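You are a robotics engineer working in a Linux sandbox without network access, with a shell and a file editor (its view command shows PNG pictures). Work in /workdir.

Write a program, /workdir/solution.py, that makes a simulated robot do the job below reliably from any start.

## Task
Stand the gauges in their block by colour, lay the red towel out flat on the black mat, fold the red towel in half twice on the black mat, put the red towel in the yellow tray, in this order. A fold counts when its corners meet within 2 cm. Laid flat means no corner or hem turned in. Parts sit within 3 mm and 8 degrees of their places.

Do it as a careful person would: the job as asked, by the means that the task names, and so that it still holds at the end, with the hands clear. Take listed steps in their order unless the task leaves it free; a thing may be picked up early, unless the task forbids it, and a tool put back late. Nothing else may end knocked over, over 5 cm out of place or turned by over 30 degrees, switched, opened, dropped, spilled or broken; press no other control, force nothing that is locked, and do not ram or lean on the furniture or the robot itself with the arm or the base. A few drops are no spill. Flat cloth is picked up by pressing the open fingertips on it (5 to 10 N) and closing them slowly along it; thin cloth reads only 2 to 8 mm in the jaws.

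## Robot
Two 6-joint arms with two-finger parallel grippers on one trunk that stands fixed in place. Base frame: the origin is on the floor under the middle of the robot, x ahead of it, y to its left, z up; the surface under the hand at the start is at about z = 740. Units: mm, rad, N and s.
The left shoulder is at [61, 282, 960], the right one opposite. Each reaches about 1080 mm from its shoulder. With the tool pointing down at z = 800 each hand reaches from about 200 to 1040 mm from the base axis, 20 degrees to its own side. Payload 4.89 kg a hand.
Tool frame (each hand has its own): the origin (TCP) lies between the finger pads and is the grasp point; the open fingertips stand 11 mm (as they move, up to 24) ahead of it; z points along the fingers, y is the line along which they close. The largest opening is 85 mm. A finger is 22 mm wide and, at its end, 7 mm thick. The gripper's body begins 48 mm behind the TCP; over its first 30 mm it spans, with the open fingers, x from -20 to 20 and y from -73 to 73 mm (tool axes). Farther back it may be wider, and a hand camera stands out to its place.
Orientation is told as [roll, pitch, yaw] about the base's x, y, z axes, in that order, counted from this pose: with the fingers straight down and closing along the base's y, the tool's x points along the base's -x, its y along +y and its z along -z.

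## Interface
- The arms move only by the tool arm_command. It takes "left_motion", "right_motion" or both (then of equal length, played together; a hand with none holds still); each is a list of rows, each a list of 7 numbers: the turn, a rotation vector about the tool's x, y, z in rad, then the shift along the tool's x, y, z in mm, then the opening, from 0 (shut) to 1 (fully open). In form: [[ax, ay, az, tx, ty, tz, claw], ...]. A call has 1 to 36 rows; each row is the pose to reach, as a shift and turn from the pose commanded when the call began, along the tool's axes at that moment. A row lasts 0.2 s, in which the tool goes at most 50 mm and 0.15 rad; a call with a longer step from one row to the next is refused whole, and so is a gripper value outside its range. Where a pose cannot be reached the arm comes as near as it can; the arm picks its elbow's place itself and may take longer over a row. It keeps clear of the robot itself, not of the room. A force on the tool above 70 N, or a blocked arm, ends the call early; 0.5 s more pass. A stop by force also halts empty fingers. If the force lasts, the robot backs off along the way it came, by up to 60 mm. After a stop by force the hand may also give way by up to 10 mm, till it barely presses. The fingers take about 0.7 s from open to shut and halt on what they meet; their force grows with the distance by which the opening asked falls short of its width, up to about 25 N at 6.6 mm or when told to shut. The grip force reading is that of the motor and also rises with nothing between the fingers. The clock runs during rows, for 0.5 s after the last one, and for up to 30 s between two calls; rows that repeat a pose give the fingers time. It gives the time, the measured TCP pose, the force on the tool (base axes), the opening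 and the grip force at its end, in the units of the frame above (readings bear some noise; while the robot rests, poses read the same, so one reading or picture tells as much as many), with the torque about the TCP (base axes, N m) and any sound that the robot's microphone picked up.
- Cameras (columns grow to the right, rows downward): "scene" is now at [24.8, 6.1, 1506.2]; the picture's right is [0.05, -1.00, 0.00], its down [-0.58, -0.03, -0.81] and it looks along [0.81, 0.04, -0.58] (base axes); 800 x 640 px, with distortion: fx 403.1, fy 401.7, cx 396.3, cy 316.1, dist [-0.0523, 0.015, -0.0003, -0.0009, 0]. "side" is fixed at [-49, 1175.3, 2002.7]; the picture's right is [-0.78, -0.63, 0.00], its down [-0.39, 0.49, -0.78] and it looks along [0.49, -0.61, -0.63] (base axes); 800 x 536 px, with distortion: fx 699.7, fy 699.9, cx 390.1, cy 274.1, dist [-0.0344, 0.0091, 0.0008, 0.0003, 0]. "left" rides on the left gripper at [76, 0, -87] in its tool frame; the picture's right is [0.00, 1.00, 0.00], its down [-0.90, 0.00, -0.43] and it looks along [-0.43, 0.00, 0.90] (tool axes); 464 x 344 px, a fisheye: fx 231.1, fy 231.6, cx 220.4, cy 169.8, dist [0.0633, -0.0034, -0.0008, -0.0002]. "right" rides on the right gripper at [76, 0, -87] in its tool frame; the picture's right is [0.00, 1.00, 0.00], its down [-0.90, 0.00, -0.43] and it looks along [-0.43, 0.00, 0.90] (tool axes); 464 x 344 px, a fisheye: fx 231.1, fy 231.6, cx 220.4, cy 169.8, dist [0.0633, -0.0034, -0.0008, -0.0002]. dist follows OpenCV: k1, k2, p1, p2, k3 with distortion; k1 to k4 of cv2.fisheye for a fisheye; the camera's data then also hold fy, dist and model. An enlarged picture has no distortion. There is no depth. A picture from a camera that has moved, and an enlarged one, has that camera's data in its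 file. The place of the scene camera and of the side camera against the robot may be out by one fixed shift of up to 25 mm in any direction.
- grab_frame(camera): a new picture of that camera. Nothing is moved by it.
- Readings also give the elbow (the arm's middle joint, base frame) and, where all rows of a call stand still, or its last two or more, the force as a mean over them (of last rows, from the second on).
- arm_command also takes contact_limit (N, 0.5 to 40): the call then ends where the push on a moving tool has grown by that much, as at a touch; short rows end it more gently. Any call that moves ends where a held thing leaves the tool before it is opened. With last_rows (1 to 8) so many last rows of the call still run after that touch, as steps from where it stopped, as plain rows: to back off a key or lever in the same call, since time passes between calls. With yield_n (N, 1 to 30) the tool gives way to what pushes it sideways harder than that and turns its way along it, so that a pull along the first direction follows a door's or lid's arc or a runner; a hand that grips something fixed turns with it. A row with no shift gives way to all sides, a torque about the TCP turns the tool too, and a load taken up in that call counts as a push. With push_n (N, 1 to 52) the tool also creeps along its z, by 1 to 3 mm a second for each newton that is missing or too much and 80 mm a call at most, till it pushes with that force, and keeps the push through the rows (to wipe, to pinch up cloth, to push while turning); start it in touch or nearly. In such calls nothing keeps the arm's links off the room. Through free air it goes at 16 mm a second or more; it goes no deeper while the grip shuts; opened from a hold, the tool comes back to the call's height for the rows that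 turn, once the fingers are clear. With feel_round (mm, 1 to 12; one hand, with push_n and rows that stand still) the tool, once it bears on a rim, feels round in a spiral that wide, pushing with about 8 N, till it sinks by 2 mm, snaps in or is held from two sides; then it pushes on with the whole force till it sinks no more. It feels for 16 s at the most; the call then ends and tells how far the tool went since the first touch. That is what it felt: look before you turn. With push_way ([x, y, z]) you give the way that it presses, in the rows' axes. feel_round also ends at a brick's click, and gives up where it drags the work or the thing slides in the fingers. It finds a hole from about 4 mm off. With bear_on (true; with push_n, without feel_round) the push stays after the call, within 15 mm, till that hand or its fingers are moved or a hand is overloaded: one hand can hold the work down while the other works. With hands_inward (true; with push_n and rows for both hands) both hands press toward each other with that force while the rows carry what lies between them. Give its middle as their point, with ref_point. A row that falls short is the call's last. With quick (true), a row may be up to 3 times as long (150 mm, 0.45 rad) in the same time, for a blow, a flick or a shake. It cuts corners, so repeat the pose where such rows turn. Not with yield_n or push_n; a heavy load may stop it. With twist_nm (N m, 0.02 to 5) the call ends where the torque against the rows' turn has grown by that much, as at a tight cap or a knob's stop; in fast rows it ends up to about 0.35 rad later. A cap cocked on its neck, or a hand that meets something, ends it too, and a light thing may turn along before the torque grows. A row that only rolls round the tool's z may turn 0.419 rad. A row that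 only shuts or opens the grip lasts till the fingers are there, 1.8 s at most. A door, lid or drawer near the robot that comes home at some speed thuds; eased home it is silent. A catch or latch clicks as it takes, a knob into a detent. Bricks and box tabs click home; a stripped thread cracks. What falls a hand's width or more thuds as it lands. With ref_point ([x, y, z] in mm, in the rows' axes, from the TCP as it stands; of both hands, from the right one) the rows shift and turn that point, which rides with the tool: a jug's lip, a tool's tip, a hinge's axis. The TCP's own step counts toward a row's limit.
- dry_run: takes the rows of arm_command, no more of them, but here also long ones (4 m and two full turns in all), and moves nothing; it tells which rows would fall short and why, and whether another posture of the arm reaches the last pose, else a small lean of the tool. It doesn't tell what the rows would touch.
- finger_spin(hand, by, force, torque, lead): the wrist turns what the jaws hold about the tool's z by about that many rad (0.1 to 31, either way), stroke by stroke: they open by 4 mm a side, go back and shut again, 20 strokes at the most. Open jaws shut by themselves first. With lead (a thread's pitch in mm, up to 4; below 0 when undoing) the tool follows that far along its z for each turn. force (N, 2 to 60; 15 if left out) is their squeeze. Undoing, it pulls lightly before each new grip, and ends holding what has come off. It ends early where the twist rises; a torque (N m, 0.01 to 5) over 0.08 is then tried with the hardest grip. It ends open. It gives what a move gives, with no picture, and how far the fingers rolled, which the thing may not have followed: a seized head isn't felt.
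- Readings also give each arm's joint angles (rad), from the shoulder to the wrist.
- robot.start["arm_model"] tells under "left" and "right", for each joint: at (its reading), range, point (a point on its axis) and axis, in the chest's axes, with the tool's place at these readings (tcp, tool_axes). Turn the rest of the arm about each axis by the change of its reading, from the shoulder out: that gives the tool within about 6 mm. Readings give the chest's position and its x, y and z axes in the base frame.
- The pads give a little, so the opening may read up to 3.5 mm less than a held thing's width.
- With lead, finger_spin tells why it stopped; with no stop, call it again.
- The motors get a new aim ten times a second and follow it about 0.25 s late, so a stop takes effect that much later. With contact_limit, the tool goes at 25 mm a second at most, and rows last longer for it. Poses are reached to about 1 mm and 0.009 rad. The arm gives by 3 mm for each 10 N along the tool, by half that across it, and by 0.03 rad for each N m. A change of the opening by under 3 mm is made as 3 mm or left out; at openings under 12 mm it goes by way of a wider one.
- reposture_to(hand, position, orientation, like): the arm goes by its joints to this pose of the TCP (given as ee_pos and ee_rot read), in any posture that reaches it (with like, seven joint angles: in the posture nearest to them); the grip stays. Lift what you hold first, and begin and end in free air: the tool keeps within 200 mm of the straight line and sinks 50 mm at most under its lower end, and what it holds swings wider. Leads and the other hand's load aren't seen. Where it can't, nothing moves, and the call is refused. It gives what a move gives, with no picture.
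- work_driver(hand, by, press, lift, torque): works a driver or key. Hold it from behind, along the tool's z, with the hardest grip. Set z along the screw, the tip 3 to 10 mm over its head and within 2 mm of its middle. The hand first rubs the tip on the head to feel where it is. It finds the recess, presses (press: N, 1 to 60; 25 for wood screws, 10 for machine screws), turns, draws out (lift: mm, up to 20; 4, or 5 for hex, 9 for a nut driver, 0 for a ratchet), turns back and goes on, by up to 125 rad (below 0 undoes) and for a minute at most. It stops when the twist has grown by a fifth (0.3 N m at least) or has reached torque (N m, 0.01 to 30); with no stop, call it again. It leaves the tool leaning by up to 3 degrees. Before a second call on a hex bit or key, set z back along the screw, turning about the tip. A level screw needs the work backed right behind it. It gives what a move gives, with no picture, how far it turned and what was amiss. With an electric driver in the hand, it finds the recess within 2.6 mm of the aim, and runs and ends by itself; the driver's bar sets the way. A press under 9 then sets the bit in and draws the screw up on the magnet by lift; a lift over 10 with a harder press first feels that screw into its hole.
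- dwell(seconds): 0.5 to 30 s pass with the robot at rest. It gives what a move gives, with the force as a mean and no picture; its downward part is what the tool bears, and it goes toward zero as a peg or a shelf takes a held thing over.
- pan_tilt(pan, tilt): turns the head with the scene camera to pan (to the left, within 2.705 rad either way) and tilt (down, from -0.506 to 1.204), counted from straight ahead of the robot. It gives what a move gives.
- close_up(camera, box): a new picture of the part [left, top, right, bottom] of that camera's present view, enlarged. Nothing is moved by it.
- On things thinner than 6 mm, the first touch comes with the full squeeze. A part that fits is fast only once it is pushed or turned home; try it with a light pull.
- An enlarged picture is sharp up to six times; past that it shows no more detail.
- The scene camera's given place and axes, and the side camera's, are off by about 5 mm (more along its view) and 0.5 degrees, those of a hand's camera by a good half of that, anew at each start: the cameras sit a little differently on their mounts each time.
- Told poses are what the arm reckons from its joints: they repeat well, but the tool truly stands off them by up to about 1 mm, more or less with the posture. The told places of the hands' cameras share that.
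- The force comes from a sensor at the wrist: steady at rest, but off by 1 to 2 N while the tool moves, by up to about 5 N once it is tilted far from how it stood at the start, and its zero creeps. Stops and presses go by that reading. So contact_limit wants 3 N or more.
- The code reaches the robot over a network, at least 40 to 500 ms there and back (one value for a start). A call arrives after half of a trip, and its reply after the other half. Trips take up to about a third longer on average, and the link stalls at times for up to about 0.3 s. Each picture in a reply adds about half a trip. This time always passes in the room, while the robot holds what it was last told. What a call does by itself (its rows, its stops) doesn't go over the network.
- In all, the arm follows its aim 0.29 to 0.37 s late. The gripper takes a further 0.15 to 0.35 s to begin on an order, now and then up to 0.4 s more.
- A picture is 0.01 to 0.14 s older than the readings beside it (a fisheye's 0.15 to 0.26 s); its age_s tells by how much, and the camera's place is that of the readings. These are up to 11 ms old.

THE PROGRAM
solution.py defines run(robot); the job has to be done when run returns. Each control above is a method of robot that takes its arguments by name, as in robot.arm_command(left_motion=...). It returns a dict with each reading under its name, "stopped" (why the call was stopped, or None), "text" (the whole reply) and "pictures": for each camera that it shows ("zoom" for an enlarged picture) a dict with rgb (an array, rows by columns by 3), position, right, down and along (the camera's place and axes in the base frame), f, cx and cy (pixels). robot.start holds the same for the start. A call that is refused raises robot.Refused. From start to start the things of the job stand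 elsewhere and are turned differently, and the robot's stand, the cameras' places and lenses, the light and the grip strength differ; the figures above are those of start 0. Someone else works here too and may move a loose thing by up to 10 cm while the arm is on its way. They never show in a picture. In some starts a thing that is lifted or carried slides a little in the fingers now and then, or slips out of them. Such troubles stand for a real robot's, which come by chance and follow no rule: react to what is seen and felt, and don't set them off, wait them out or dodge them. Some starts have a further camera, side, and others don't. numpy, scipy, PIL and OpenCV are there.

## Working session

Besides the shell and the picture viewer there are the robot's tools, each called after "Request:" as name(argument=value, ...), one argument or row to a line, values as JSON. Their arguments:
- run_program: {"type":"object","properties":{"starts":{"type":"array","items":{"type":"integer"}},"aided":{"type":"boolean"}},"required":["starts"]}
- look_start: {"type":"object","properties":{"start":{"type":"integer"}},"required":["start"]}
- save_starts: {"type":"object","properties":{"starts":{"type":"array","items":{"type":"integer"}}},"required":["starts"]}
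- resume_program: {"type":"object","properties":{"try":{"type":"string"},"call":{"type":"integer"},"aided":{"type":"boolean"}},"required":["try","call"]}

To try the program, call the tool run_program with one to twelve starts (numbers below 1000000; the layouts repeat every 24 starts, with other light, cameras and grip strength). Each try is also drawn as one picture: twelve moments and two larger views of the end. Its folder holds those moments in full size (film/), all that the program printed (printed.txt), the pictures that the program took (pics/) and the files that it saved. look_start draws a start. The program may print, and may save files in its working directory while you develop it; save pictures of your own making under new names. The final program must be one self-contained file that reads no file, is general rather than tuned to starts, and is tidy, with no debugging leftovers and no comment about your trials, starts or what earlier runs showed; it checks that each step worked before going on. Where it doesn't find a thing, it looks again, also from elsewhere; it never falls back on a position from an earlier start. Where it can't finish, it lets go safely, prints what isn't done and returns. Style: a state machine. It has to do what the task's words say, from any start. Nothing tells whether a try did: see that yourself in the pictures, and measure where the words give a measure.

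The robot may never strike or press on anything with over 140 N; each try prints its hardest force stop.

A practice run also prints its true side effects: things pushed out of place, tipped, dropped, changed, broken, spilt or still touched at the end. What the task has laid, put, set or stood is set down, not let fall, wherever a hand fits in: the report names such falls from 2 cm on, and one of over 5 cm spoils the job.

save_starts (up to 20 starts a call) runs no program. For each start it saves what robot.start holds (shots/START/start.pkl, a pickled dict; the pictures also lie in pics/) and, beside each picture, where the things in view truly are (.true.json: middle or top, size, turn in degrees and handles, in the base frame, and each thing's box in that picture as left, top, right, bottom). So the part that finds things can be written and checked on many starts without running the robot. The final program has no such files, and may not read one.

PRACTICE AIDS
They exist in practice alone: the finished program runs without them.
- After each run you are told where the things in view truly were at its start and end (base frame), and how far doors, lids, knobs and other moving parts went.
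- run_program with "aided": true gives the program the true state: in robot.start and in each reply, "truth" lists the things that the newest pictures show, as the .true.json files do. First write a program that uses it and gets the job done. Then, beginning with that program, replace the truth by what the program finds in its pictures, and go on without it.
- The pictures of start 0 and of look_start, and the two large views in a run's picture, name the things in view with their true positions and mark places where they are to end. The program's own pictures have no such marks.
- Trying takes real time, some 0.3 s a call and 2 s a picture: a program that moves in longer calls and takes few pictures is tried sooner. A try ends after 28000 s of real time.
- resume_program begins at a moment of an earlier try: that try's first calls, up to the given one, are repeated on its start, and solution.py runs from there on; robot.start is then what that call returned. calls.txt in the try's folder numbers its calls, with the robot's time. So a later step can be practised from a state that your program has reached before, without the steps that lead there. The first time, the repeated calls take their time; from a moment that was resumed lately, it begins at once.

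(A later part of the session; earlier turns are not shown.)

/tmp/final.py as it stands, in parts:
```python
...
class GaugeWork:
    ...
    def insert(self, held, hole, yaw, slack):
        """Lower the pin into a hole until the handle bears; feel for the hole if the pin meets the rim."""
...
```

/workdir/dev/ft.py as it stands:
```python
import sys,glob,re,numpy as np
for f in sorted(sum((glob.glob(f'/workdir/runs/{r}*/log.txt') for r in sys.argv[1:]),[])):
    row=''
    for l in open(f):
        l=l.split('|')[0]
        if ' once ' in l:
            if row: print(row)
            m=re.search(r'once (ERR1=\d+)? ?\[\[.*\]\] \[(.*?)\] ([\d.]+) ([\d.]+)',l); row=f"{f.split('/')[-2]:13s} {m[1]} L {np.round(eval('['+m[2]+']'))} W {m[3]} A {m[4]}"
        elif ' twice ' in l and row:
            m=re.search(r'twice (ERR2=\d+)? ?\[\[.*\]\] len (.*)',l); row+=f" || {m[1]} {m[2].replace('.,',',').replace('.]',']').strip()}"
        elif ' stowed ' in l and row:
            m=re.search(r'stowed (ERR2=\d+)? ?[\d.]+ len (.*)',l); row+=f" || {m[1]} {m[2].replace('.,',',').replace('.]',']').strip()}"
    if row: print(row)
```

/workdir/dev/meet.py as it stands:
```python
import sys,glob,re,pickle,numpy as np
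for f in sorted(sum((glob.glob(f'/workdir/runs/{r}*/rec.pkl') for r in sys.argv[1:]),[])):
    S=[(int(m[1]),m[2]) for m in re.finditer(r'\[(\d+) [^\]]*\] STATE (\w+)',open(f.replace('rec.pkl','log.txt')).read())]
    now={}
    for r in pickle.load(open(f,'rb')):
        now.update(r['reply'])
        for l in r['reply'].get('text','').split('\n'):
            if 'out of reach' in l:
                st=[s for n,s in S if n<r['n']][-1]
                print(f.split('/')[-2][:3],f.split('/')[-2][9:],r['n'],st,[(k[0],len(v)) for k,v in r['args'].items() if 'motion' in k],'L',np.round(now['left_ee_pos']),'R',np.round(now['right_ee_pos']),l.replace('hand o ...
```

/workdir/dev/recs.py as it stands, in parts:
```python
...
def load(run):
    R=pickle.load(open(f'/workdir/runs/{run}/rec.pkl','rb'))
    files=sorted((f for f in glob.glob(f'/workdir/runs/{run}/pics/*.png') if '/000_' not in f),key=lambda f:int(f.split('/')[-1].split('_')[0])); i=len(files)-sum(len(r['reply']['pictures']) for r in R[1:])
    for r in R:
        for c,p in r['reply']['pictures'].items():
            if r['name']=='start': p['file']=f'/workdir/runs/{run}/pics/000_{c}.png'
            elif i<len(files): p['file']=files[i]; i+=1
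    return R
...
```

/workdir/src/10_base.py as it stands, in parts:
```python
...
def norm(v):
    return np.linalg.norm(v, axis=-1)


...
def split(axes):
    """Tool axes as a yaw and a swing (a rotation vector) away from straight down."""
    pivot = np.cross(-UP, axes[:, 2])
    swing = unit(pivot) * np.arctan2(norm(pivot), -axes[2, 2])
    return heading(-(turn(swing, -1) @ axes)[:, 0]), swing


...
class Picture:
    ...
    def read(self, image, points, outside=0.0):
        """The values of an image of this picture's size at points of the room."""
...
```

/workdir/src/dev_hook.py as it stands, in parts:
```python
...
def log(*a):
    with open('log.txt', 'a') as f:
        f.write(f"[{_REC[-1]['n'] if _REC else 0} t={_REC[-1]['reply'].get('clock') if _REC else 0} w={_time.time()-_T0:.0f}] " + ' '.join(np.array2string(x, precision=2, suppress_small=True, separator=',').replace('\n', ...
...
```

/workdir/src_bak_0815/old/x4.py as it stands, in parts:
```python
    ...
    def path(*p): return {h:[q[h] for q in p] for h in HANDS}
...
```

Request:
run_program(
  starts=[200,201,202,203,204,205,206,207,208,209,210,211],
  aided=false,
)

```text
start 200: the program ran to its end; ended at 698 s after 281 calls; force stops 0; side effects: none; picture: runs/048_start200/film.png
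truly, at the start (base frame, mm): red pin gauge middle [698.0, 376.0, 751.0], turned -87.0 degrees; orange pin gauge middle [846.0, 281.0, 770.0], turned -179.0 degrees; yellow pin gauge middle [696.0, 302.0, 751.0], turned -93.0 degrees; green pin gauge middle [922.0, 532.0, 770.0], turned -134.0 degrees; blue pin gauge middle [762.0, 490.0, 770.0], turned 135.0 degrees; black pin gauge middle [853.0, 356.0, 770.0], turned 96.0 degrees; red towel middle [717.0, -348.0, 760.0], its own corners [[722.0, -379.0, 745.0], [724.0, -434.0, 754.0], [715.0, -435.0, 756.0], [690.0, -228.0, 741.0]], 22% lying open; black mat top [850.0, 30.0, 742.0], turned -90.0 degrees; towel tray top [1060.0, -366.0, 744.0], turned -105.0 degrees; grey drip stand middle [780.0, 370.0, 752.0], turned -90.0 degrees
truly, at the end (base frame, mm): red pin gauge middle [947.0, 420.0, 779.0], turned -106.0 degrees; orange pin gauge middle [947.0, 370.0, 779.0], turned -165.0 degrees; yellow pin gauge middle [947.0, 320.0, 779.0], turned -172.0 degrees; green pin gauge middle [893.0, 419.0, 779.0], turned -146.0 degrees; blue pin gauge middle [894.0, 370.0, 779.0], turned 146.0 degrees; black pin gauge middle [893.0, 320.0, 779.0], turned 99.0 degrees; red towel middle [1047.0, -357.0, 748.0], its own corners [[999.0, -262.0, 754.0], [998.0, -257.0, 745.0], [1000.0, -258.0, 747.0], [998.0, -262.0, 752.0]], 26% lying open; black mat top [850.0, 30.0, 742.0], turned -90.0 degrees; towel tray top [1060.0, -366.0, 744.0], turned -105.0 degrees

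start 201: the program ran to its end; ended at 1272 s after 433 calls; force stops 0; side effects: none; picture: runs/048_start201/film.png
truly, at the start (base frame, mm): red pin gauge middle [688.0, 299.0, 750.0], turned 177.0 degrees; orange pin gauge middle [807.0, 320.0, 774.0], turned -90.0 degrees; yellow pin gauge middle [660.0, 367.0, 770.0], turned 19.0 degrees; green pin gauge middle [873.0, 491.0, 770.0], turned -67.0 degrees; blue pin gauge middle [674.0, 483.0, 770.0], turned -50.0 degrees; black pin gauge middle [807.0, 370.0, 774.0], turned -90.0 degrees; red towel middle [734.0, -344.0, 759.0], its own corners [[728.0, -379.0, 741.0], [733.0, -431.0, 768.0], [730.0, -417.0, 774.0], [733.0, -235.0, 741.0]], 25% lying open; black mat top [850.0, 30.0, 742.0], turned -90.0 degrees; towel tray top [1017.0, -335.0, 744.0], turned -93.0 degrees; grey drip stand middle [780.0, 370.0, 752.0], turned -90.0 degrees
truly, at the end (base frame, mm): red pin gauge middle [947.0, 419.0, 779.0], turned 154.0 degrees; orange pin gauge middle [947.0, 370.0, 779.0], turned -115.0 degrees; yellow pin gauge middle [947.0, 320.0, 779.0], turned 26.0 degrees; green pin gauge middle [893.0, 420.0, 779.0], turned -76.0 degrees; blue pin gauge middle [893.0, 370.0, 779.0], turned -31.0 degrees; black pin gauge middle [893.0, 320.0, 779.0], turned -77.0 degrees; red towel middle [1014.0, -332.0, 749.0], its own corners [[959.0, -242.0, 758.0], [960.0, -242.0, 761.0], [965.0, -238.0, 760.0], [960.0, -254.0, 752.0]], 25% lying open; black mat top [850.0, 30.0, 742.0], turned -90.0 degrees; towel tray top [1017.0, -335.0, 744.0], turned -93.0 degrees

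start 202: the program ran to its end; ended at 587 s after 244 calls; force stops 0; side effects: none; picture: runs/048_start202/film.png
truly, at the start (base frame, mm): red pin gauge middle [706.0, 391.0, 750.0], turned 174.0 degrees; orange pin gauge middle [749.0, 270.0, 770.0], turned 48.0 degrees; yellow pin gauge middle [659.0, 340.0, 770.0], turned 119.0 degrees; green pin gauge middle [842.0, 487.0, 770.0], turned -33.0 degrees; blue pin gauge middle [654.0, 406.0, 770.0], turned -48.0 degrees; black pin gauge middle [807.0, 370.0, 774.0], turned -90.0 degrees; red towel middle [736.0, -334.0, 760.0], its own corners [[733.0, -362.0, 741.0], [733.0, -417.0, 755.0], [739.0, -423.0, 752.0], [707.0, -216.0, 741.0]], 23% lying open; black mat top [850.0, 30.0, 742.0], turned -90.0 degrees; towel tray top [1054.0, -338.0, 744.0], turned -86.0 degrees; grey drip stand middle [780.0, 370.0, 752.0], turned -90.0 degrees
truly, at the end (base frame, mm): red pin gauge middle [947.0, 419.0, 779.0], turned -158.0 degrees; orange pin gauge middle [948.0, 370.0, 779.0], turned 62.0 degrees; yellow pin gauge middle [947.0, 319.0, 779.0], turned 110.0 degrees; green pin gauge middle [893.0, 419.0, 779.0], turned -44.0 degrees; blue pin gauge middle [893.0, 369.0, 779.0], turned -38.0 degrees; black pin gauge middle [894.0, 319.0, 779.0], turned -78.0 degrees; red towel middle [1054.0, -331.0, 749.0], its own corners [[981.0, -248.0, 751.0], [994.0, -244.0, 745.0], [993.0, -244.0, 747.0], [982.0, -243.0, 750.0]], 26% lying open; black mat top [850.0, 30.0, 742.0], turned -90.0 degrees; towel tray top [1054.0, -338.0, 744.0], turned -86.0 degrees

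start 203: the program ran to its end; ended at 679 s after 258 calls; force stops 0; side effects: none; picture: runs/048_start203/film.png
truly, at the start (base frame, mm): red pin gauge middle [647.0, 440.0, 750.0], turned 177.0 degrees; orange pin gauge middle [796.0, 380.0, 770.0], turned 169.0 degrees; yellow pin gauge middle [711.0, 368.0, 751.0], turned -60.0 degrees; green pin gauge middle [827.0, 596.0, 770.0], turned -19.0 degrees; blue pin gauge middle [684.0, 511.0, 770.0], turned -135.0 degrees; black pin gauge middle [844.0, 478.0, 770.0], turned -81.0 degrees; red towel middle [713.0, -270.0, 759.0], its own corners [[704.0, -292.0, 741.0], [739.0, -359.0, 760.0], [711.0, -321.0, 769.0], [648.0, -175.0, 741.0]], 23% lying open; black mat top [850.0, 130.0, 742.0], turned -90.0 degrees; towel tray top [1011.0, -275.0, 744.0], turned -87.0 degrees
truly, at the end (base frame, mm): red pin gauge middle [948.0, 520.0, 779.0], turned 90.0 degrees; orange pin gauge middle [948.0, 470.0, 779.0], turned 156.0 degrees; yellow pin gauge middle [947.0, 420.0, 779.0], turned 11.0 degrees; green pin gauge middle [893.0, 520.0, 779.0], turned -34.0 degrees; blue pin gauge middle [893.0, 469.0, 779.0], turned -114.0 degrees; black pin gauge middle [893.0, 420.0, 779.0], turned -68.0 degrees; red towel middle [1015.0, -265.0, 749.0], its own corners [[957.0, -179.0, 750.0], [951.0, -176.0, 756.0], [952.0, -178.0, 757.0], [957.0, -177.0, 749.0]], 25% lying open; black mat top [850.0, 130.0, 742.0], turned -90.0 degrees; towel tray top [1011.0, -275.0, 744.0], turned -87.0 degrees; grey drip stand middle [780.0, 470.0, 752.0], turned -90.0 degrees

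start 204: the program ran to its end; ended at 621 s after 243 calls; force stops 0; side effects: none; picture: runs/048_start204/film.png
truly, at the start (base frame, mm): red pin gauge middle [720.0, 352.0, 750.0], turned -171.0 degrees; orange pin gauge middle [835.0, 232.0, 770.0], turned -93.0 degrees; yellow pin gauge middle [740.0, 226.0, 770.0], turned 31.0 degrees; green pin gauge middle [889.0, 414.0, 770.0], turned 106.0 degrees; blue pin gauge middle [641.0, 282.0, 770.0], turned 36.0 degrees; black pin gauge middle [844.0, 316.0, 770.0], turned -160.0 degrees; red towel middle [731.0, -421.0, 760.0], its own corners [[736.0, -445.0, 741.0], [773.0, -498.0, 754.0], [716.0, -472.0, 770.0], [645.0, -348.0, 741.0]], 22% lying open; black mat top [850.0, -20.0, 742.0], turned -90.0 degrees; towel tray top [1034.0, -405.0, 744.0], turned -86.0 degrees; grey drip stand middle [780.0, 320.0, 752.0], turned -90.0 degrees
truly, at the end (base frame, mm): red pin gauge middle [947.0, 370.0, 779.0], turned 82.0 degrees; orange pin gauge middle [947.0, 319.0, 779.0], turned -106.0 degrees; yellow pin gauge middle [948.0, 270.0, 779.0], turned 23.0 degrees; green pin gauge middle [894.0, 370.0, 779.0], turned 107.0 degrees; blue pin gauge middle [893.0, 320.0, 779.0], turned 20.0 degrees; black pin gauge middle [893.0, 270.0, 779.0], turned -155.0 degrees; red towel middle [1028.0, -398.0, 748.0], its own corners [[968.0, -311.0, 756.0], [962.0, -308.0, 745.0], [966.0, -309.0, 747.0], [966.0, -311.0, 752.0]], 26% lying open; black mat top [850.0, -20.0, 742.0], turned -90.0 degrees; towel tray top [1034.0, -405.0, 744.0], turned -86.0 degrees

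start 205: the program ran to its end; ended at 756 s after 277 calls; force stops 0; side effects: none; picture: runs/048_start205/film.png
truly, at the start (base frame, mm): red pin gauge middle [665.0, 309.0, 750.0], turned -160.0 degrees; orange pin gauge middle [807.0, 270.0, 774.0], turned -90.0 degrees; yellow pin gauge middle [822.0, 217.0, 770.0], turned -104.0 degrees; green pin gauge middle [871.0, 444.0, 770.0], turned 13.0 degrees; blue pin gauge middle [699.0, 385.0, 751.0], turned -87.0 degrees; black pin gauge middle [851.0, 347.0, 770.0], turned -146.0 degrees; red towel middle [751.0, -390.0, 759.0], its own corners [[748.0, -426.0, 741.0], [770.0, -482.0, 761.0], [744.0, -448.0, 767.0], [736.0, -293.0, 741.0]], 24% lying open; black mat top [850.0, -20.0, 742.0], turned -90.0 degrees; towel tray top [1049.0, -409.0, 744.0], turned -83.0 degrees
truly, at the end (base frame, mm): red pin gauge middle [947.0, 370.0, 779.0], turned 99.0 degrees; orange pin gauge middle [948.0, 320.0, 779.0], turned -80.0 degrees; yellow pin gauge middle [948.0, 270.0, 779.0], turned -92.0 degrees; green pin gauge middle [893.0, 370.0, 779.0], turned 5.0 degrees; blue pin gauge middle [893.0, 320.0, 779.0], turned -143.0 degrees; black pin gauge middle [893.0, 269.0, 779.0], turned -147.0 degrees; red towel middle [1051.0, -397.0, 749.0], its own corners [[981.0, -314.0, 751.0], [980.0, -310.0, 749.0], [987.0, -312.0, 747.0], [988.0, -311.0, 745.0]], 25% lying open; black mat top [850.0, -20.0, 742.0], turned -90.0 degrees; towel tray top [1049.0, -409.0, 744.0], turned -83.0 degrees

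start 206: the program ran to its end; ended at 973 s after 368 calls; force stops 0; side effects: none; picture: runs/048_start206/film.png
truly, at the start (base frame, mm): red pin gauge middle [717.0, 318.0, 750.0], turned -177.0 degrees; orange pin gauge middle [807.0, 220.0, 774.0], turned -90.0 degrees; yellow pin gauge middle [670.0, 206.0, 770.0], turned -164.0 degrees; green pin gauge middle [848.0, 299.0, 770.0], turned -2.0 degrees; blue pin gauge middle [670.0, 351.0, 770.0], turned -129.0 degrees; black pin gauge middle [847.0, 239.0, 770.0], turned 3.0 degrees; red towel middle [739.0, -459.0, 759.0], its own corners [[736.0, -489.0, 741.0], [766.0, -545.0, 762.0], [738.0, -514.0, 766.0], [676.0, -359.0, 741.0]], 24% lying open; black mat top [850.0, -70.0, 742.0], turned -90.0 degrees; towel tray top [1039.0, -463.0, 744.0], turned -86.0 degrees; grey drip stand middle [780.0, 270.0, 752.0], turned -90.0 degrees
truly, at the end (base frame, mm): red pin gauge middle [947.0, 320.0, 779.0], turned 60.0 degrees; orange pin gauge middle [947.0, 270.0, 779.0], turned -113.0 degrees; yellow pin gauge middle [948.0, 220.0, 779.0], turned -178.0 degrees; green pin gauge middle [893.0, 320.0, 779.0], turned -6.0 degrees; blue pin gauge middle [893.0, 270.0, 779.0], turned -151.0 degrees; black pin gauge middle [893.0, 221.0, 779.0], turned 14.0 degrees; red towel middle [1029.0, -459.0, 749.0], its own corners [[963.0, -374.0, 747.0], [966.0, -372.0, 748.0], [966.0, -376.0, 762.0], [961.0, -371.0, 745.0]], 25% lying open; black mat top [850.0, -70.0, 742.0], turned -90.0 degrees; towel tray top [1039.0, -463.0, 744.0], turned -86.0 degrees

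start 207: the program ran to its end; ended at 596 s after 225 calls; force stops 0; side effects: none; picture: runs/048_start207/film.png
truly, at the start (base frame, mm): red pin gauge middle [695.0, 390.0, 750.0], turned -10.0 degrees; orange pin gauge middle [794.0, 289.0, 774.0], turned 66.0 degrees; yellow pin gauge middle [656.0, 305.0, 770.0], turned 142.0 degrees; green pin gauge middle [845.0, 394.0, 770.0], turned -7.0 degrees; blue pin gauge middle [666.0, 487.0, 770.0], turned -97.0 degrees; black pin gauge middle [807.0, 370.0, 774.0], turned -90.0 degrees; red towel middle [736.0, -324.0, 759.0], its own corners [[728.0, -344.0, 741.0], [739.0, -409.0, 754.0], [745.0, -402.0, 757.0], [690.0, -201.0, 741.0]], 25% lying open; black mat top [850.0, 30.0, 742.0], turned -90.0 degrees; towel tray top [1032.0, -359.0, 744.0], turned -93.0 degrees; grey drip stand middle [780.0, 370.0, 752.0], turned -90.0 degrees
truly, at the end (base frame, mm): red pin gauge middle [947.0, 420.0, 779.0], turned 87.0 degrees; orange pin gauge middle [947.0, 370.0, 779.0], turned 57.0 degrees; yellow pin gauge middle [947.0, 319.0, 779.0], turned 163.0 degrees; green pin gauge middle [893.0, 420.0, 779.0], turned -16.0 degrees; blue pin gauge middle [893.0, 370.0, 779.0], turned -116.0 degrees; black pin gauge middle [894.0, 320.0, 779.0], turned -76.0 degrees; red towel middle [1032.0, -356.0, 749.0], its own corners [[974.0, -266.0, 757.0], [978.0, -263.0, 745.0], [977.0, -265.0, 747.0], [972.0, -264.0, 753.0]], 25% lying open; black mat top [850.0, 30.0, 742.0], turned -90.0 degrees; towel tray top [1032.0, -359.0, 744.0], turned -93.0 degrees

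start 208: the program ran to its end; ended at 710 s after 310 calls; force stops 0; side effects: none; picture: runs/048_start208/film.png
truly, at the start (base frame, mm): red pin gauge middle [662.0, 322.0, 750.0], turned -4.0 degrees; orange pin gauge middle [839.0, 320.0, 750.0], turned 165.0 degrees; yellow pin gauge middle [733.0, 267.0, 770.0], turned -72.0 degrees; green pin gauge middle [848.0, 441.0, 765.0], turned -108.0 degrees; blue pin gauge middle [737.0, 517.0, 770.0], turned -99.0 degrees; black pin gauge middle [850.0, 382.0, 767.0], turned -142.0 degrees; red towel middle [736.0, -328.0, 760.0], its own corners [[728.0, -345.0, 741.0], [735.0, -409.0, 752.0], [726.0, -402.0, 758.0], [689.0, -218.0, 741.0]], 22% lying open; black mat top [850.0, 30.0, 742.0], turned -90.0 degrees; towel tray top [1047.0, -350.0, 744.0], turned -61.0 degrees; grey drip stand middle [780.0, 370.0, 752.0], turned -90.0 degrees
truly, at the end (base frame, mm): red pin gauge middle [947.0, 420.0, 779.0], turned 89.0 degrees; orange pin gauge middle [947.0, 370.0, 779.0], turned 9.0 degrees; yellow pin gauge middle [947.0, 320.0, 779.0], turned -73.0 degrees; green pin gauge middle [893.0, 420.0, 779.0], turned 60.0 degrees; blue pin gauge middle [893.0, 370.0, 779.0], turned -104.0 degrees; black pin gauge middle [893.0, 320.0, 779.0], turned -147.0 degrees; red towel middle [1037.0, -349.0, 749.0], its own corners [[938.0, -304.0, 752.0], [940.0, -302.0, 745.0], [940.0, -304.0, 748.0], [937.0, -304.0, 750.0]], 25% lying open; black mat top [850.0, 30.0, 742.0], turned -90.0 degrees; towel tray top [1047.0, -350.0, 744.0], turned -61.0 degrees

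start 209: the program ran to its end; ended at 649 s after 264 calls; force stops 0; side effects: none; picture: runs/048_start209/film.png
truly, at the start (base frame, mm): red pin gauge middle [672.0, 420.0, 750.0], turned -118.0 degrees; orange pin gauge middle [803.0, 279.0, 770.0], turned 3.0 degrees; yellow pin gauge middle [654.0, 304.0, 770.0], turned 25.0 degrees; green pin gauge middle [851.0, 451.0, 770.0], turned -49.0 degrees; blue pin gauge middle [864.0, 501.0, 770.0], turned -54.0 degrees; black pin gauge middle [849.0, 375.0, 767.0], turned 81.0 degrees; red towel middle [741.0, -337.0, 757.0], its own corners [[732.0, -360.0, 741.0], [742.0, -421.0, 760.0], [743.0, -411.0, 761.0], [688.0, -219.0, 741.0]], 26% lying open; black mat top [850.0, 30.0, 742.0], turned -90.0 degrees; towel tray top [1082.0, -358.0, 744.0], turned -73.0 degrees; grey drip stand middle [780.0, 370.0, 752.0], turned -90.0 degrees; yellow tray middle [1082.0, -358.0, 755.0], turned -73.0 degrees
truly, at the end (base frame, mm): red pin gauge middle [947.0, 419.0, 779.0], turned 98.0 degrees; orange pin gauge middle [947.0, 370.0, 779.0], turned -7.0 degrees; yellow pin gauge middle [948.0, 320.0, 779.0], turned 7.0 degrees; green pin gauge middle [893.0, 420.0, 779.0], turned -58.0 degrees; blue pin gauge middle [893.0, 370.0, 779.0], turned -64.0 degrees; black pin gauge middle [894.0, 320.0, 779.0], turned 81.0 degrees; red towel middle [1059.0, -355.0, 750.0], its own corners [[969.0, -290.0, 748.0], [981.0, -283.0, 745.0], [982.0, -285.0, 747.0], [971.0, -284.0, 748.0]], 25% lying open; black mat top [850.0, 30.0, 742.0], turned -90.0 degrees; towel tray top [1082.0, -358.0, 744.0], turned -73.0 degrees

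start 210: the program ran to its end; ended at 678 s after 239 calls; force stops 0; side effects: none; picture: runs/048_start210/film.png
truly, at the start (base frame, mm): red pin gauge middle [679.0, 400.0, 750.0], turned 178.0 degrees; orange pin gauge middle [853.0, 381.0, 770.0], turned 19.0 degrees; yellow pin gauge middle [639.0, 354.0, 770.0], turned -21.0 degrees; green pin gauge middle [816.0, 569.0, 770.0], turned 15.0 degrees; blue pin gauge middle [643.0, 463.0, 770.0], turned -166.0 degrees; black pin gauge middle [807.0, 420.0, 774.0], turned -90.0 degrees; red towel middle [730.0, -286.0, 761.0], its own corners [[725.0, -307.0, 741.0], [732.0, -373.0, 746.0], [707.0, -360.0, 754.0], [716.0, -189.0, 741.0]], 21% lying open; black mat top [850.0, 80.0, 742.0], turned -90.0 degrees; towel tray top [1047.0, -329.0, 744.0], turned -85.0 degrees; grey drip stand middle [780.0, 420.0, 752.0], turned -90.0 degrees
truly, at the end (base frame, mm): red pin gauge middle [948.0, 470.0, 779.0], turned 96.0 degrees; orange pin gauge middle [947.0, 419.0, 779.0], turned 4.0 degrees; yellow pin gauge middle [947.0, 369.0, 779.0], turned -28.0 degrees; green pin gauge middle [893.0, 469.0, 779.0], turned 34.0 degrees; blue pin gauge middle [894.0, 419.0, 779.0], turned -159.0 degrees; black pin gauge middle [893.0, 370.0, 779.0], turned -79.0 degrees; red towel middle [1042.0, -333.0, 749.0], its own corners [[968.0, -256.0, 750.0], [966.0, -254.0, 748.0], [966.0, -255.0, 747.0], [964.0, -254.0, 745.0]], 26% lying open; black mat top [850.0, 80.0, 742.0], turned -90.0 degrees; towel tray top [1047.0, -329.0, 744.0], turned -85.0 degrees; grey drip stand middle [780.0, 420.0, 752.0], turned -90.0 degrees

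start 211: the program ran to its end; ended at 682 s after 274 calls; force stops 0; side effects: none; picture: runs/048_start211/film.png
truly, at the start (base frame, mm): red pin gauge middle [661.0, 396.0, 750.0], turned -28.0 degrees; orange pin gauge middle [759.0, 321.0, 770.0], turned 68.0 degrees; yellow pin gauge middle [699.0, 333.0, 770.0], turned 28.0 degrees; green pin gauge middle [822.0, 554.0, 770.0], turned -19.0 degrees; blue pin gauge middle [696.0, 460.0, 770.0], turned -178.0 degrees; black pin gauge middle [807.0, 420.0, 774.0], turned -90.0 degrees; red towel middle [715.0, -297.0, 759.0], its own corners [[717.0, -323.0, 741.0], [747.0, -388.0, 755.0], [733.0, -385.0, 758.0], [677.0, -176.0, 741.0]], 25% lying open; black mat top [850.0, 80.0, 742.0], turned -90.0 degrees; towel tray top [1018.0, -332.0, 744.0], turned -87.0 degrees; grey drip stand middle [780.0, 420.0, 752.0], turned -90.0 degrees; yellow tray middle [1018.0, -332.0, 755.0], turned -87.0 degrees
truly, at the end (base frame, mm): red pin gauge middle [947.0, 469.0, 779.0], turned 90.0 degrees; orange pin gauge middle [948.0, 420.0, 779.0], turned 67.0 degrees; yellow pin gauge middle [948.0, 369.0, 779.0], turned 30.0 degrees; green pin gauge middle [893.0, 469.0, 779.0], turned -40.0 degrees; blue pin gauge middle [893.0, 420.0, 779.0], turned 163.0 degrees; black pin gauge middle [893.0, 370.0, 779.0], turned -83.0 degrees; red towel middle [1020.0, -333.0, 749.0], its own corners [[949.0, -249.0, 757.0], [957.0, -246.0, 746.0], [958.0, -246.0, 750.0], [949.0, -248.0, 756.0]], 26% lying open; black mat top [850.0, 80.0, 742.0], turned -90.0 degrees; towel tray top [1018.0, -332.0, 744.0], turned -87.0 degrees; grey drip stand middle [780.0, 420.0, 752.0], turned -90.0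 degrees
```

```bash
cd /workdir
cp -r src src_bak_0920; python3 - <<'EOF'
import numpy as np
C={200:[[999,-262,754],[998,-257,745],[1000,-258,747],[998,-262,752]],201:[[959,-242,758],[960,-242,761],[965,-238,760],[960,-254,752]],
202:[[981,-248,751],[994,-244,745],[993,-244,747],[982,-243,750]],203:[[957,-179,750],[951,-176,756],[952,-178,757],[957,-177,749]],
204:[[968,-311,756],[962,-308,745],[966,-309,747],[966,-311,752]],205:[[981,-314,751],[980,-310,749],[987,-312,747],[988,-311,745]],
206:[[963,-374,747],[966,-372,748],[966,-376,762],[961,-371,745]],207:[[974,-266,757],[978,-263,745],[977,-265,747],[972,-264,753]],
208:[[938,-304,752],[940,-302,745],[940,-304,748],[937,-304,750]],209:[[969,-290,748],[981,-283,745],[982,-285,747],[971,-284,748]],
210:[[968,-256,750],[966,-254,748],[966,-255,747],[964,-254,745]],211:[[949,-249,757],[957,-246,746],[958,-246,750],[949,-248,756]]}
for k,c in C.items():
    c=np.array(c,float); print(k,round(np.linalg.norm(c[:,None]-c,axis=-1).max(),1),end='; ')
EOF
echo; cat runs/048_start*/printed.txt; for s in runs/048_start*; do echo -n "${s#runs/048_start}: "; grep -o "STATE \w*\|RETRY.*\|curl [0-9.]*\|carry stopped.*" $s/log.txt | sed 's/STATE //' | grep -v "judge_towel\|move_gauge\|survey_g\|find_places\|check_gauges" | tr '\n' ' ' | sed 's/_towel//g'; echo; done; python3 dev/ft.py 048; python3 dev/meet.py 048 | cut -c1-220
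```

```text
200 10.3; 201 18.6; 202 14.9; 203 9.5; 204 12.9; 205 9.7; 206 18.4; 207 13.0; 208 7.5; 209 14.2; 210 6.7; 211 13.9; 
200: find open lay smooth check_corner curl 2.50 fold_once undo_fold find open lay smooth check_corner curl 2.29 fold_once fold_again judge_packet stow check_tray 
201: RETRY the red gauge did not go into its hole find open lay smooth smooth check_corner curl 3.29 fold_once undo_fold find open lay smooth check_corner curl 1.90 fold_once undo_fold find open lay smooth turn_out_corners smooth check_corner curl 3.28 fold_once undo_fold find open lay smooth turn_out_corners turn_out_corners smooth check_corner curl 3.07 fold_once fold_again judge_packet stow check_tray 
202: find open lay smooth turn_out_corners smooth smooth check_corner curl 2.71 fold_once fold_again judge_packet stow check_tray 
203: find open lay smooth check_corner curl 1.55 fold_once fold_again judge_packet stow check_tray 
204: find open lay smooth check_corner curl 2.57 fold_once fold_again judge_packet stow check_tray 
205: find open lay open lay smooth check_corner curl 4.13 fold_once fold_again judge_packet stow check_tray 
206: RETRY the red gauge is no longer where it was find open lay open lay smooth smooth turn_out_corners smooth smooth check_corner curl 3.03 fold_once fold_again judge_packet stow check_tray 
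207: find open lay smooth check_corner curl 5.47 fold_once fold_again judge_packet stow check_tray 
208: find open lay smooth check_corner curl 1.95 fold_once fold_again judge_packet stow check_tray 
209: find open lay smooth check_corner curl 2.69 fold_once fold_again judge_packet stow check_tray 
210: find open lay smooth check_corner curl 1.08 fold_once fold_again judge_packet stow check_tray 
211: find open lay open lay smooth turn_out_corners check_corner curl 0.32 fold_once fold_again judge_packet stow check_tray 
048_start200  None L [138. 149.] W 333.07 A 0.51
048_start200  None L [145. 148.] W 330.09 A 0.51 || None [165,167,168,172] gap [1,2,2,3] bulge 4.92 0.26 || None [152,160,165,174] gap [1,3,3,1] bulge 10.77 0.24
048_start201  None L [142. 145.] W 335.13 A 0.51
048_start201  None L [147. 147.] W 332.70 A 0.51
048_start201  None L [148. 148.] W 334.78 A 0.51
048_start201  None L [147. 151.] W 335.15 A 0.52 || None [163,170,171,175] gap [ 2,10, 3, 4] bulge 7.92 0.27 || None [150,167,168,172] gap [ 0,15, 4, 0] bulge 11.42 0.25
048_start202  None L [142. 151.] W 330.95 A 0.52 || None [167,178,164,169] gap [8,2,3,2] bulge 7.18 0.27 || None [159,163,166,179] gap [5,2,4,2] bulge 13.91 0.25
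048_start203  None L [143. 149.] W 329.53 A 0.51 || None [168,173,169,171] gap [5,4,3,2] bulge 4.60 0.27 || None [155,159,165,171] gap [2,4,4,2] bulge 11.11 0.24
048_start204  None L [144. 146.] W 329.56 A 0.51 || None [162,170,169,174] gap [1,5,4,5] bulge 5.22 0.27 || None [154,163,164,170] gap [2,3,4,2] bulge 5.82 0.25
048_start205  None L [141. 146.] W 329.55 A 0.51 || None [168,173,168,170] gap [7,3,4,3] bulge 5.73 0.27 || None [154,156,162,166] gap [1,2,4,0] bulge 6.25 0.24
048_start206  None L [143. 142.] W 330.08 A 0.52 || None [164,169,168,174] gap [0,5,4,5] bulge 4.84 0.27 || None [151,159,163,171] gap [1,3,4,1] bulge 7.19 0.24
048_start207  None L [143. 148.] W 328.63 A 0.51 || None [165,174,168,174] gap [6,2,4,2] bulge 6.68 0.27 || None [154,159,163,171] gap [1,3,4,0] bulge 8.07 0.24
048_start208  None L [144. 149.] W 330.00 A 0.52 || None [165,172,166,172] gap [1,2,4,2] bulge 4.94 0.27 || None [155,161,165,169] gap [0,3,5,1] bulge 6.55 0.24
048_start209  None L [143. 150.] W 329.30 A 0.51 || None [161,178,166,166] gap [11, 2, 3, 2] bulge 8.95 0.26 || None [152,162,170,175] gap [2,5,4,2] bulge 11.85 0.25
048_start210  None L [147. 146.] W 328.13 A 0.51 || None [164,172,166,166] gap [2,3,4,3] bulge 3.52 0.26 || None [144,160,165,168] gap [2,5,4,1] bulge 14.49 0.23
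048_start211  None L [139. 150.] W 329.23 A 0.52 || None [166,178,166,171] gap [7,3,2,3] bulge 6.57 0.27 || None [157,162,165,173] gap [3,3,4,1] bulge 11.37 0.25
```

View /workdir/runs/048_start201/film.png

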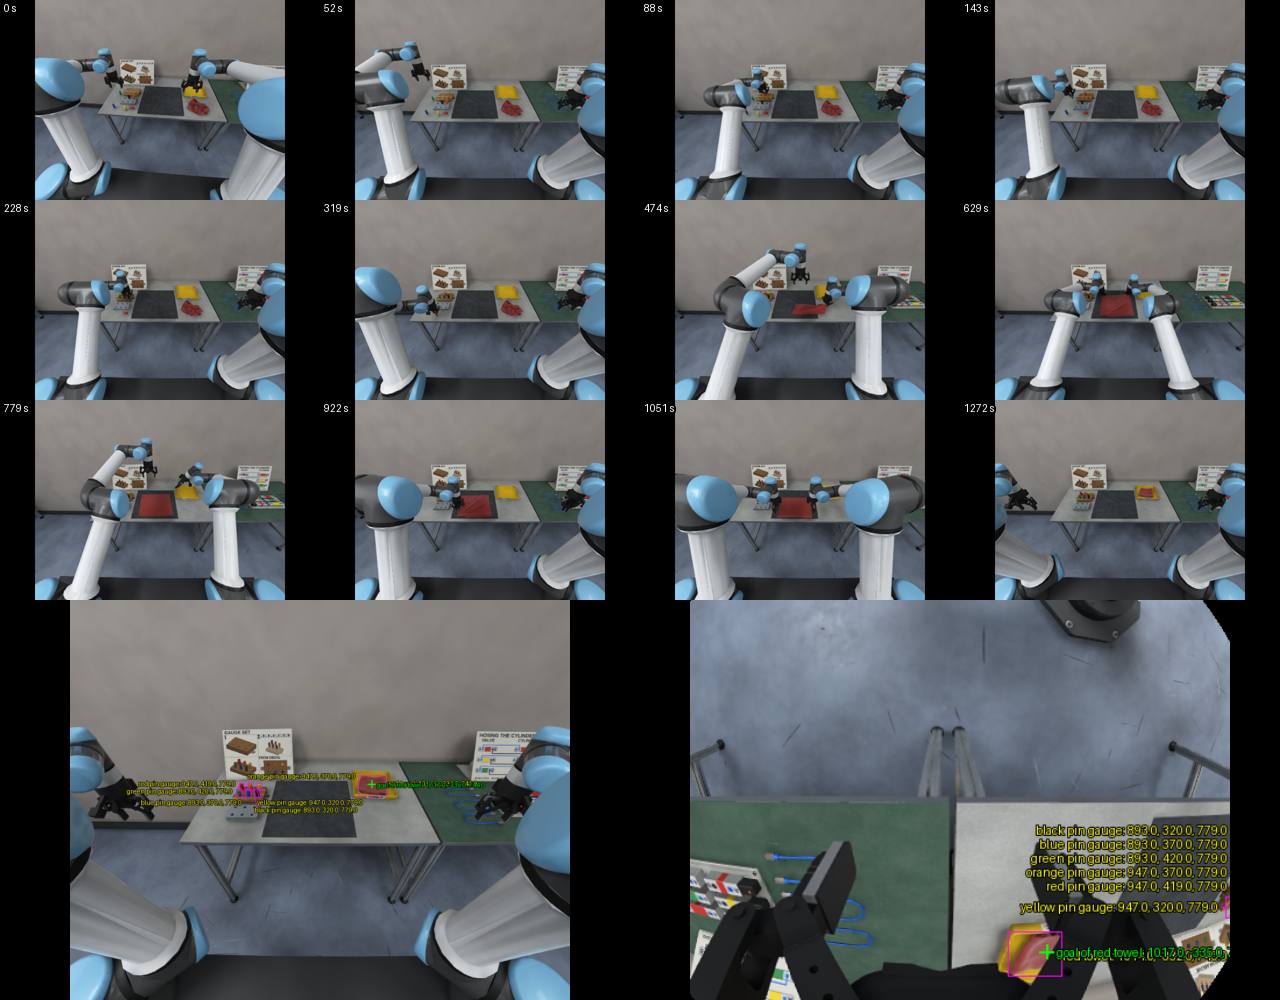

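```bash
cd /workdir && cat > dev/ck.py <<'EOF'
"""the program's own pictures at: flat, folded once, folded twice, stowed"""
import sys,glob,re,numpy as np,cv2
sys.path.insert(0,'/workdir/dev'); import recs
def tile(f,t,w=300,h=250):
    im=cv2.resize(cv2.imread(f),(w,h),interpolation=cv2.INTER_AREA); cv2.putText(im,t,(4,16),0,0.55,(255,255,0),2); return im
cols={k:[] for k in ('check_corner','fold_again','judge_packet','check_tray')}
for d in sorted(glob.glob(f'/workdir/runs/{sys.argv[1]}*')):
    R=recs.load(d.split('/')[-1]); L=open(d+'/log.txt').read()
    for k in cols:
        n=int(re.findall(r'\[(\d+) [^\]]*\] STATE '+k,L)[-1])
        cols[k].append(tile(R[n]['reply']['pictures']['zoom']['file'],d[-3:],400,330))
for k,v in cols.items():
    cv2.imwrite(f'/workdir/dev/ck_{k}.png',np.vstack([np.hstack(v[i:i+4]) for i in range(0,12,4)]))
EOF
python3 dev/ck.py 048_
```

```text
(no output)
```

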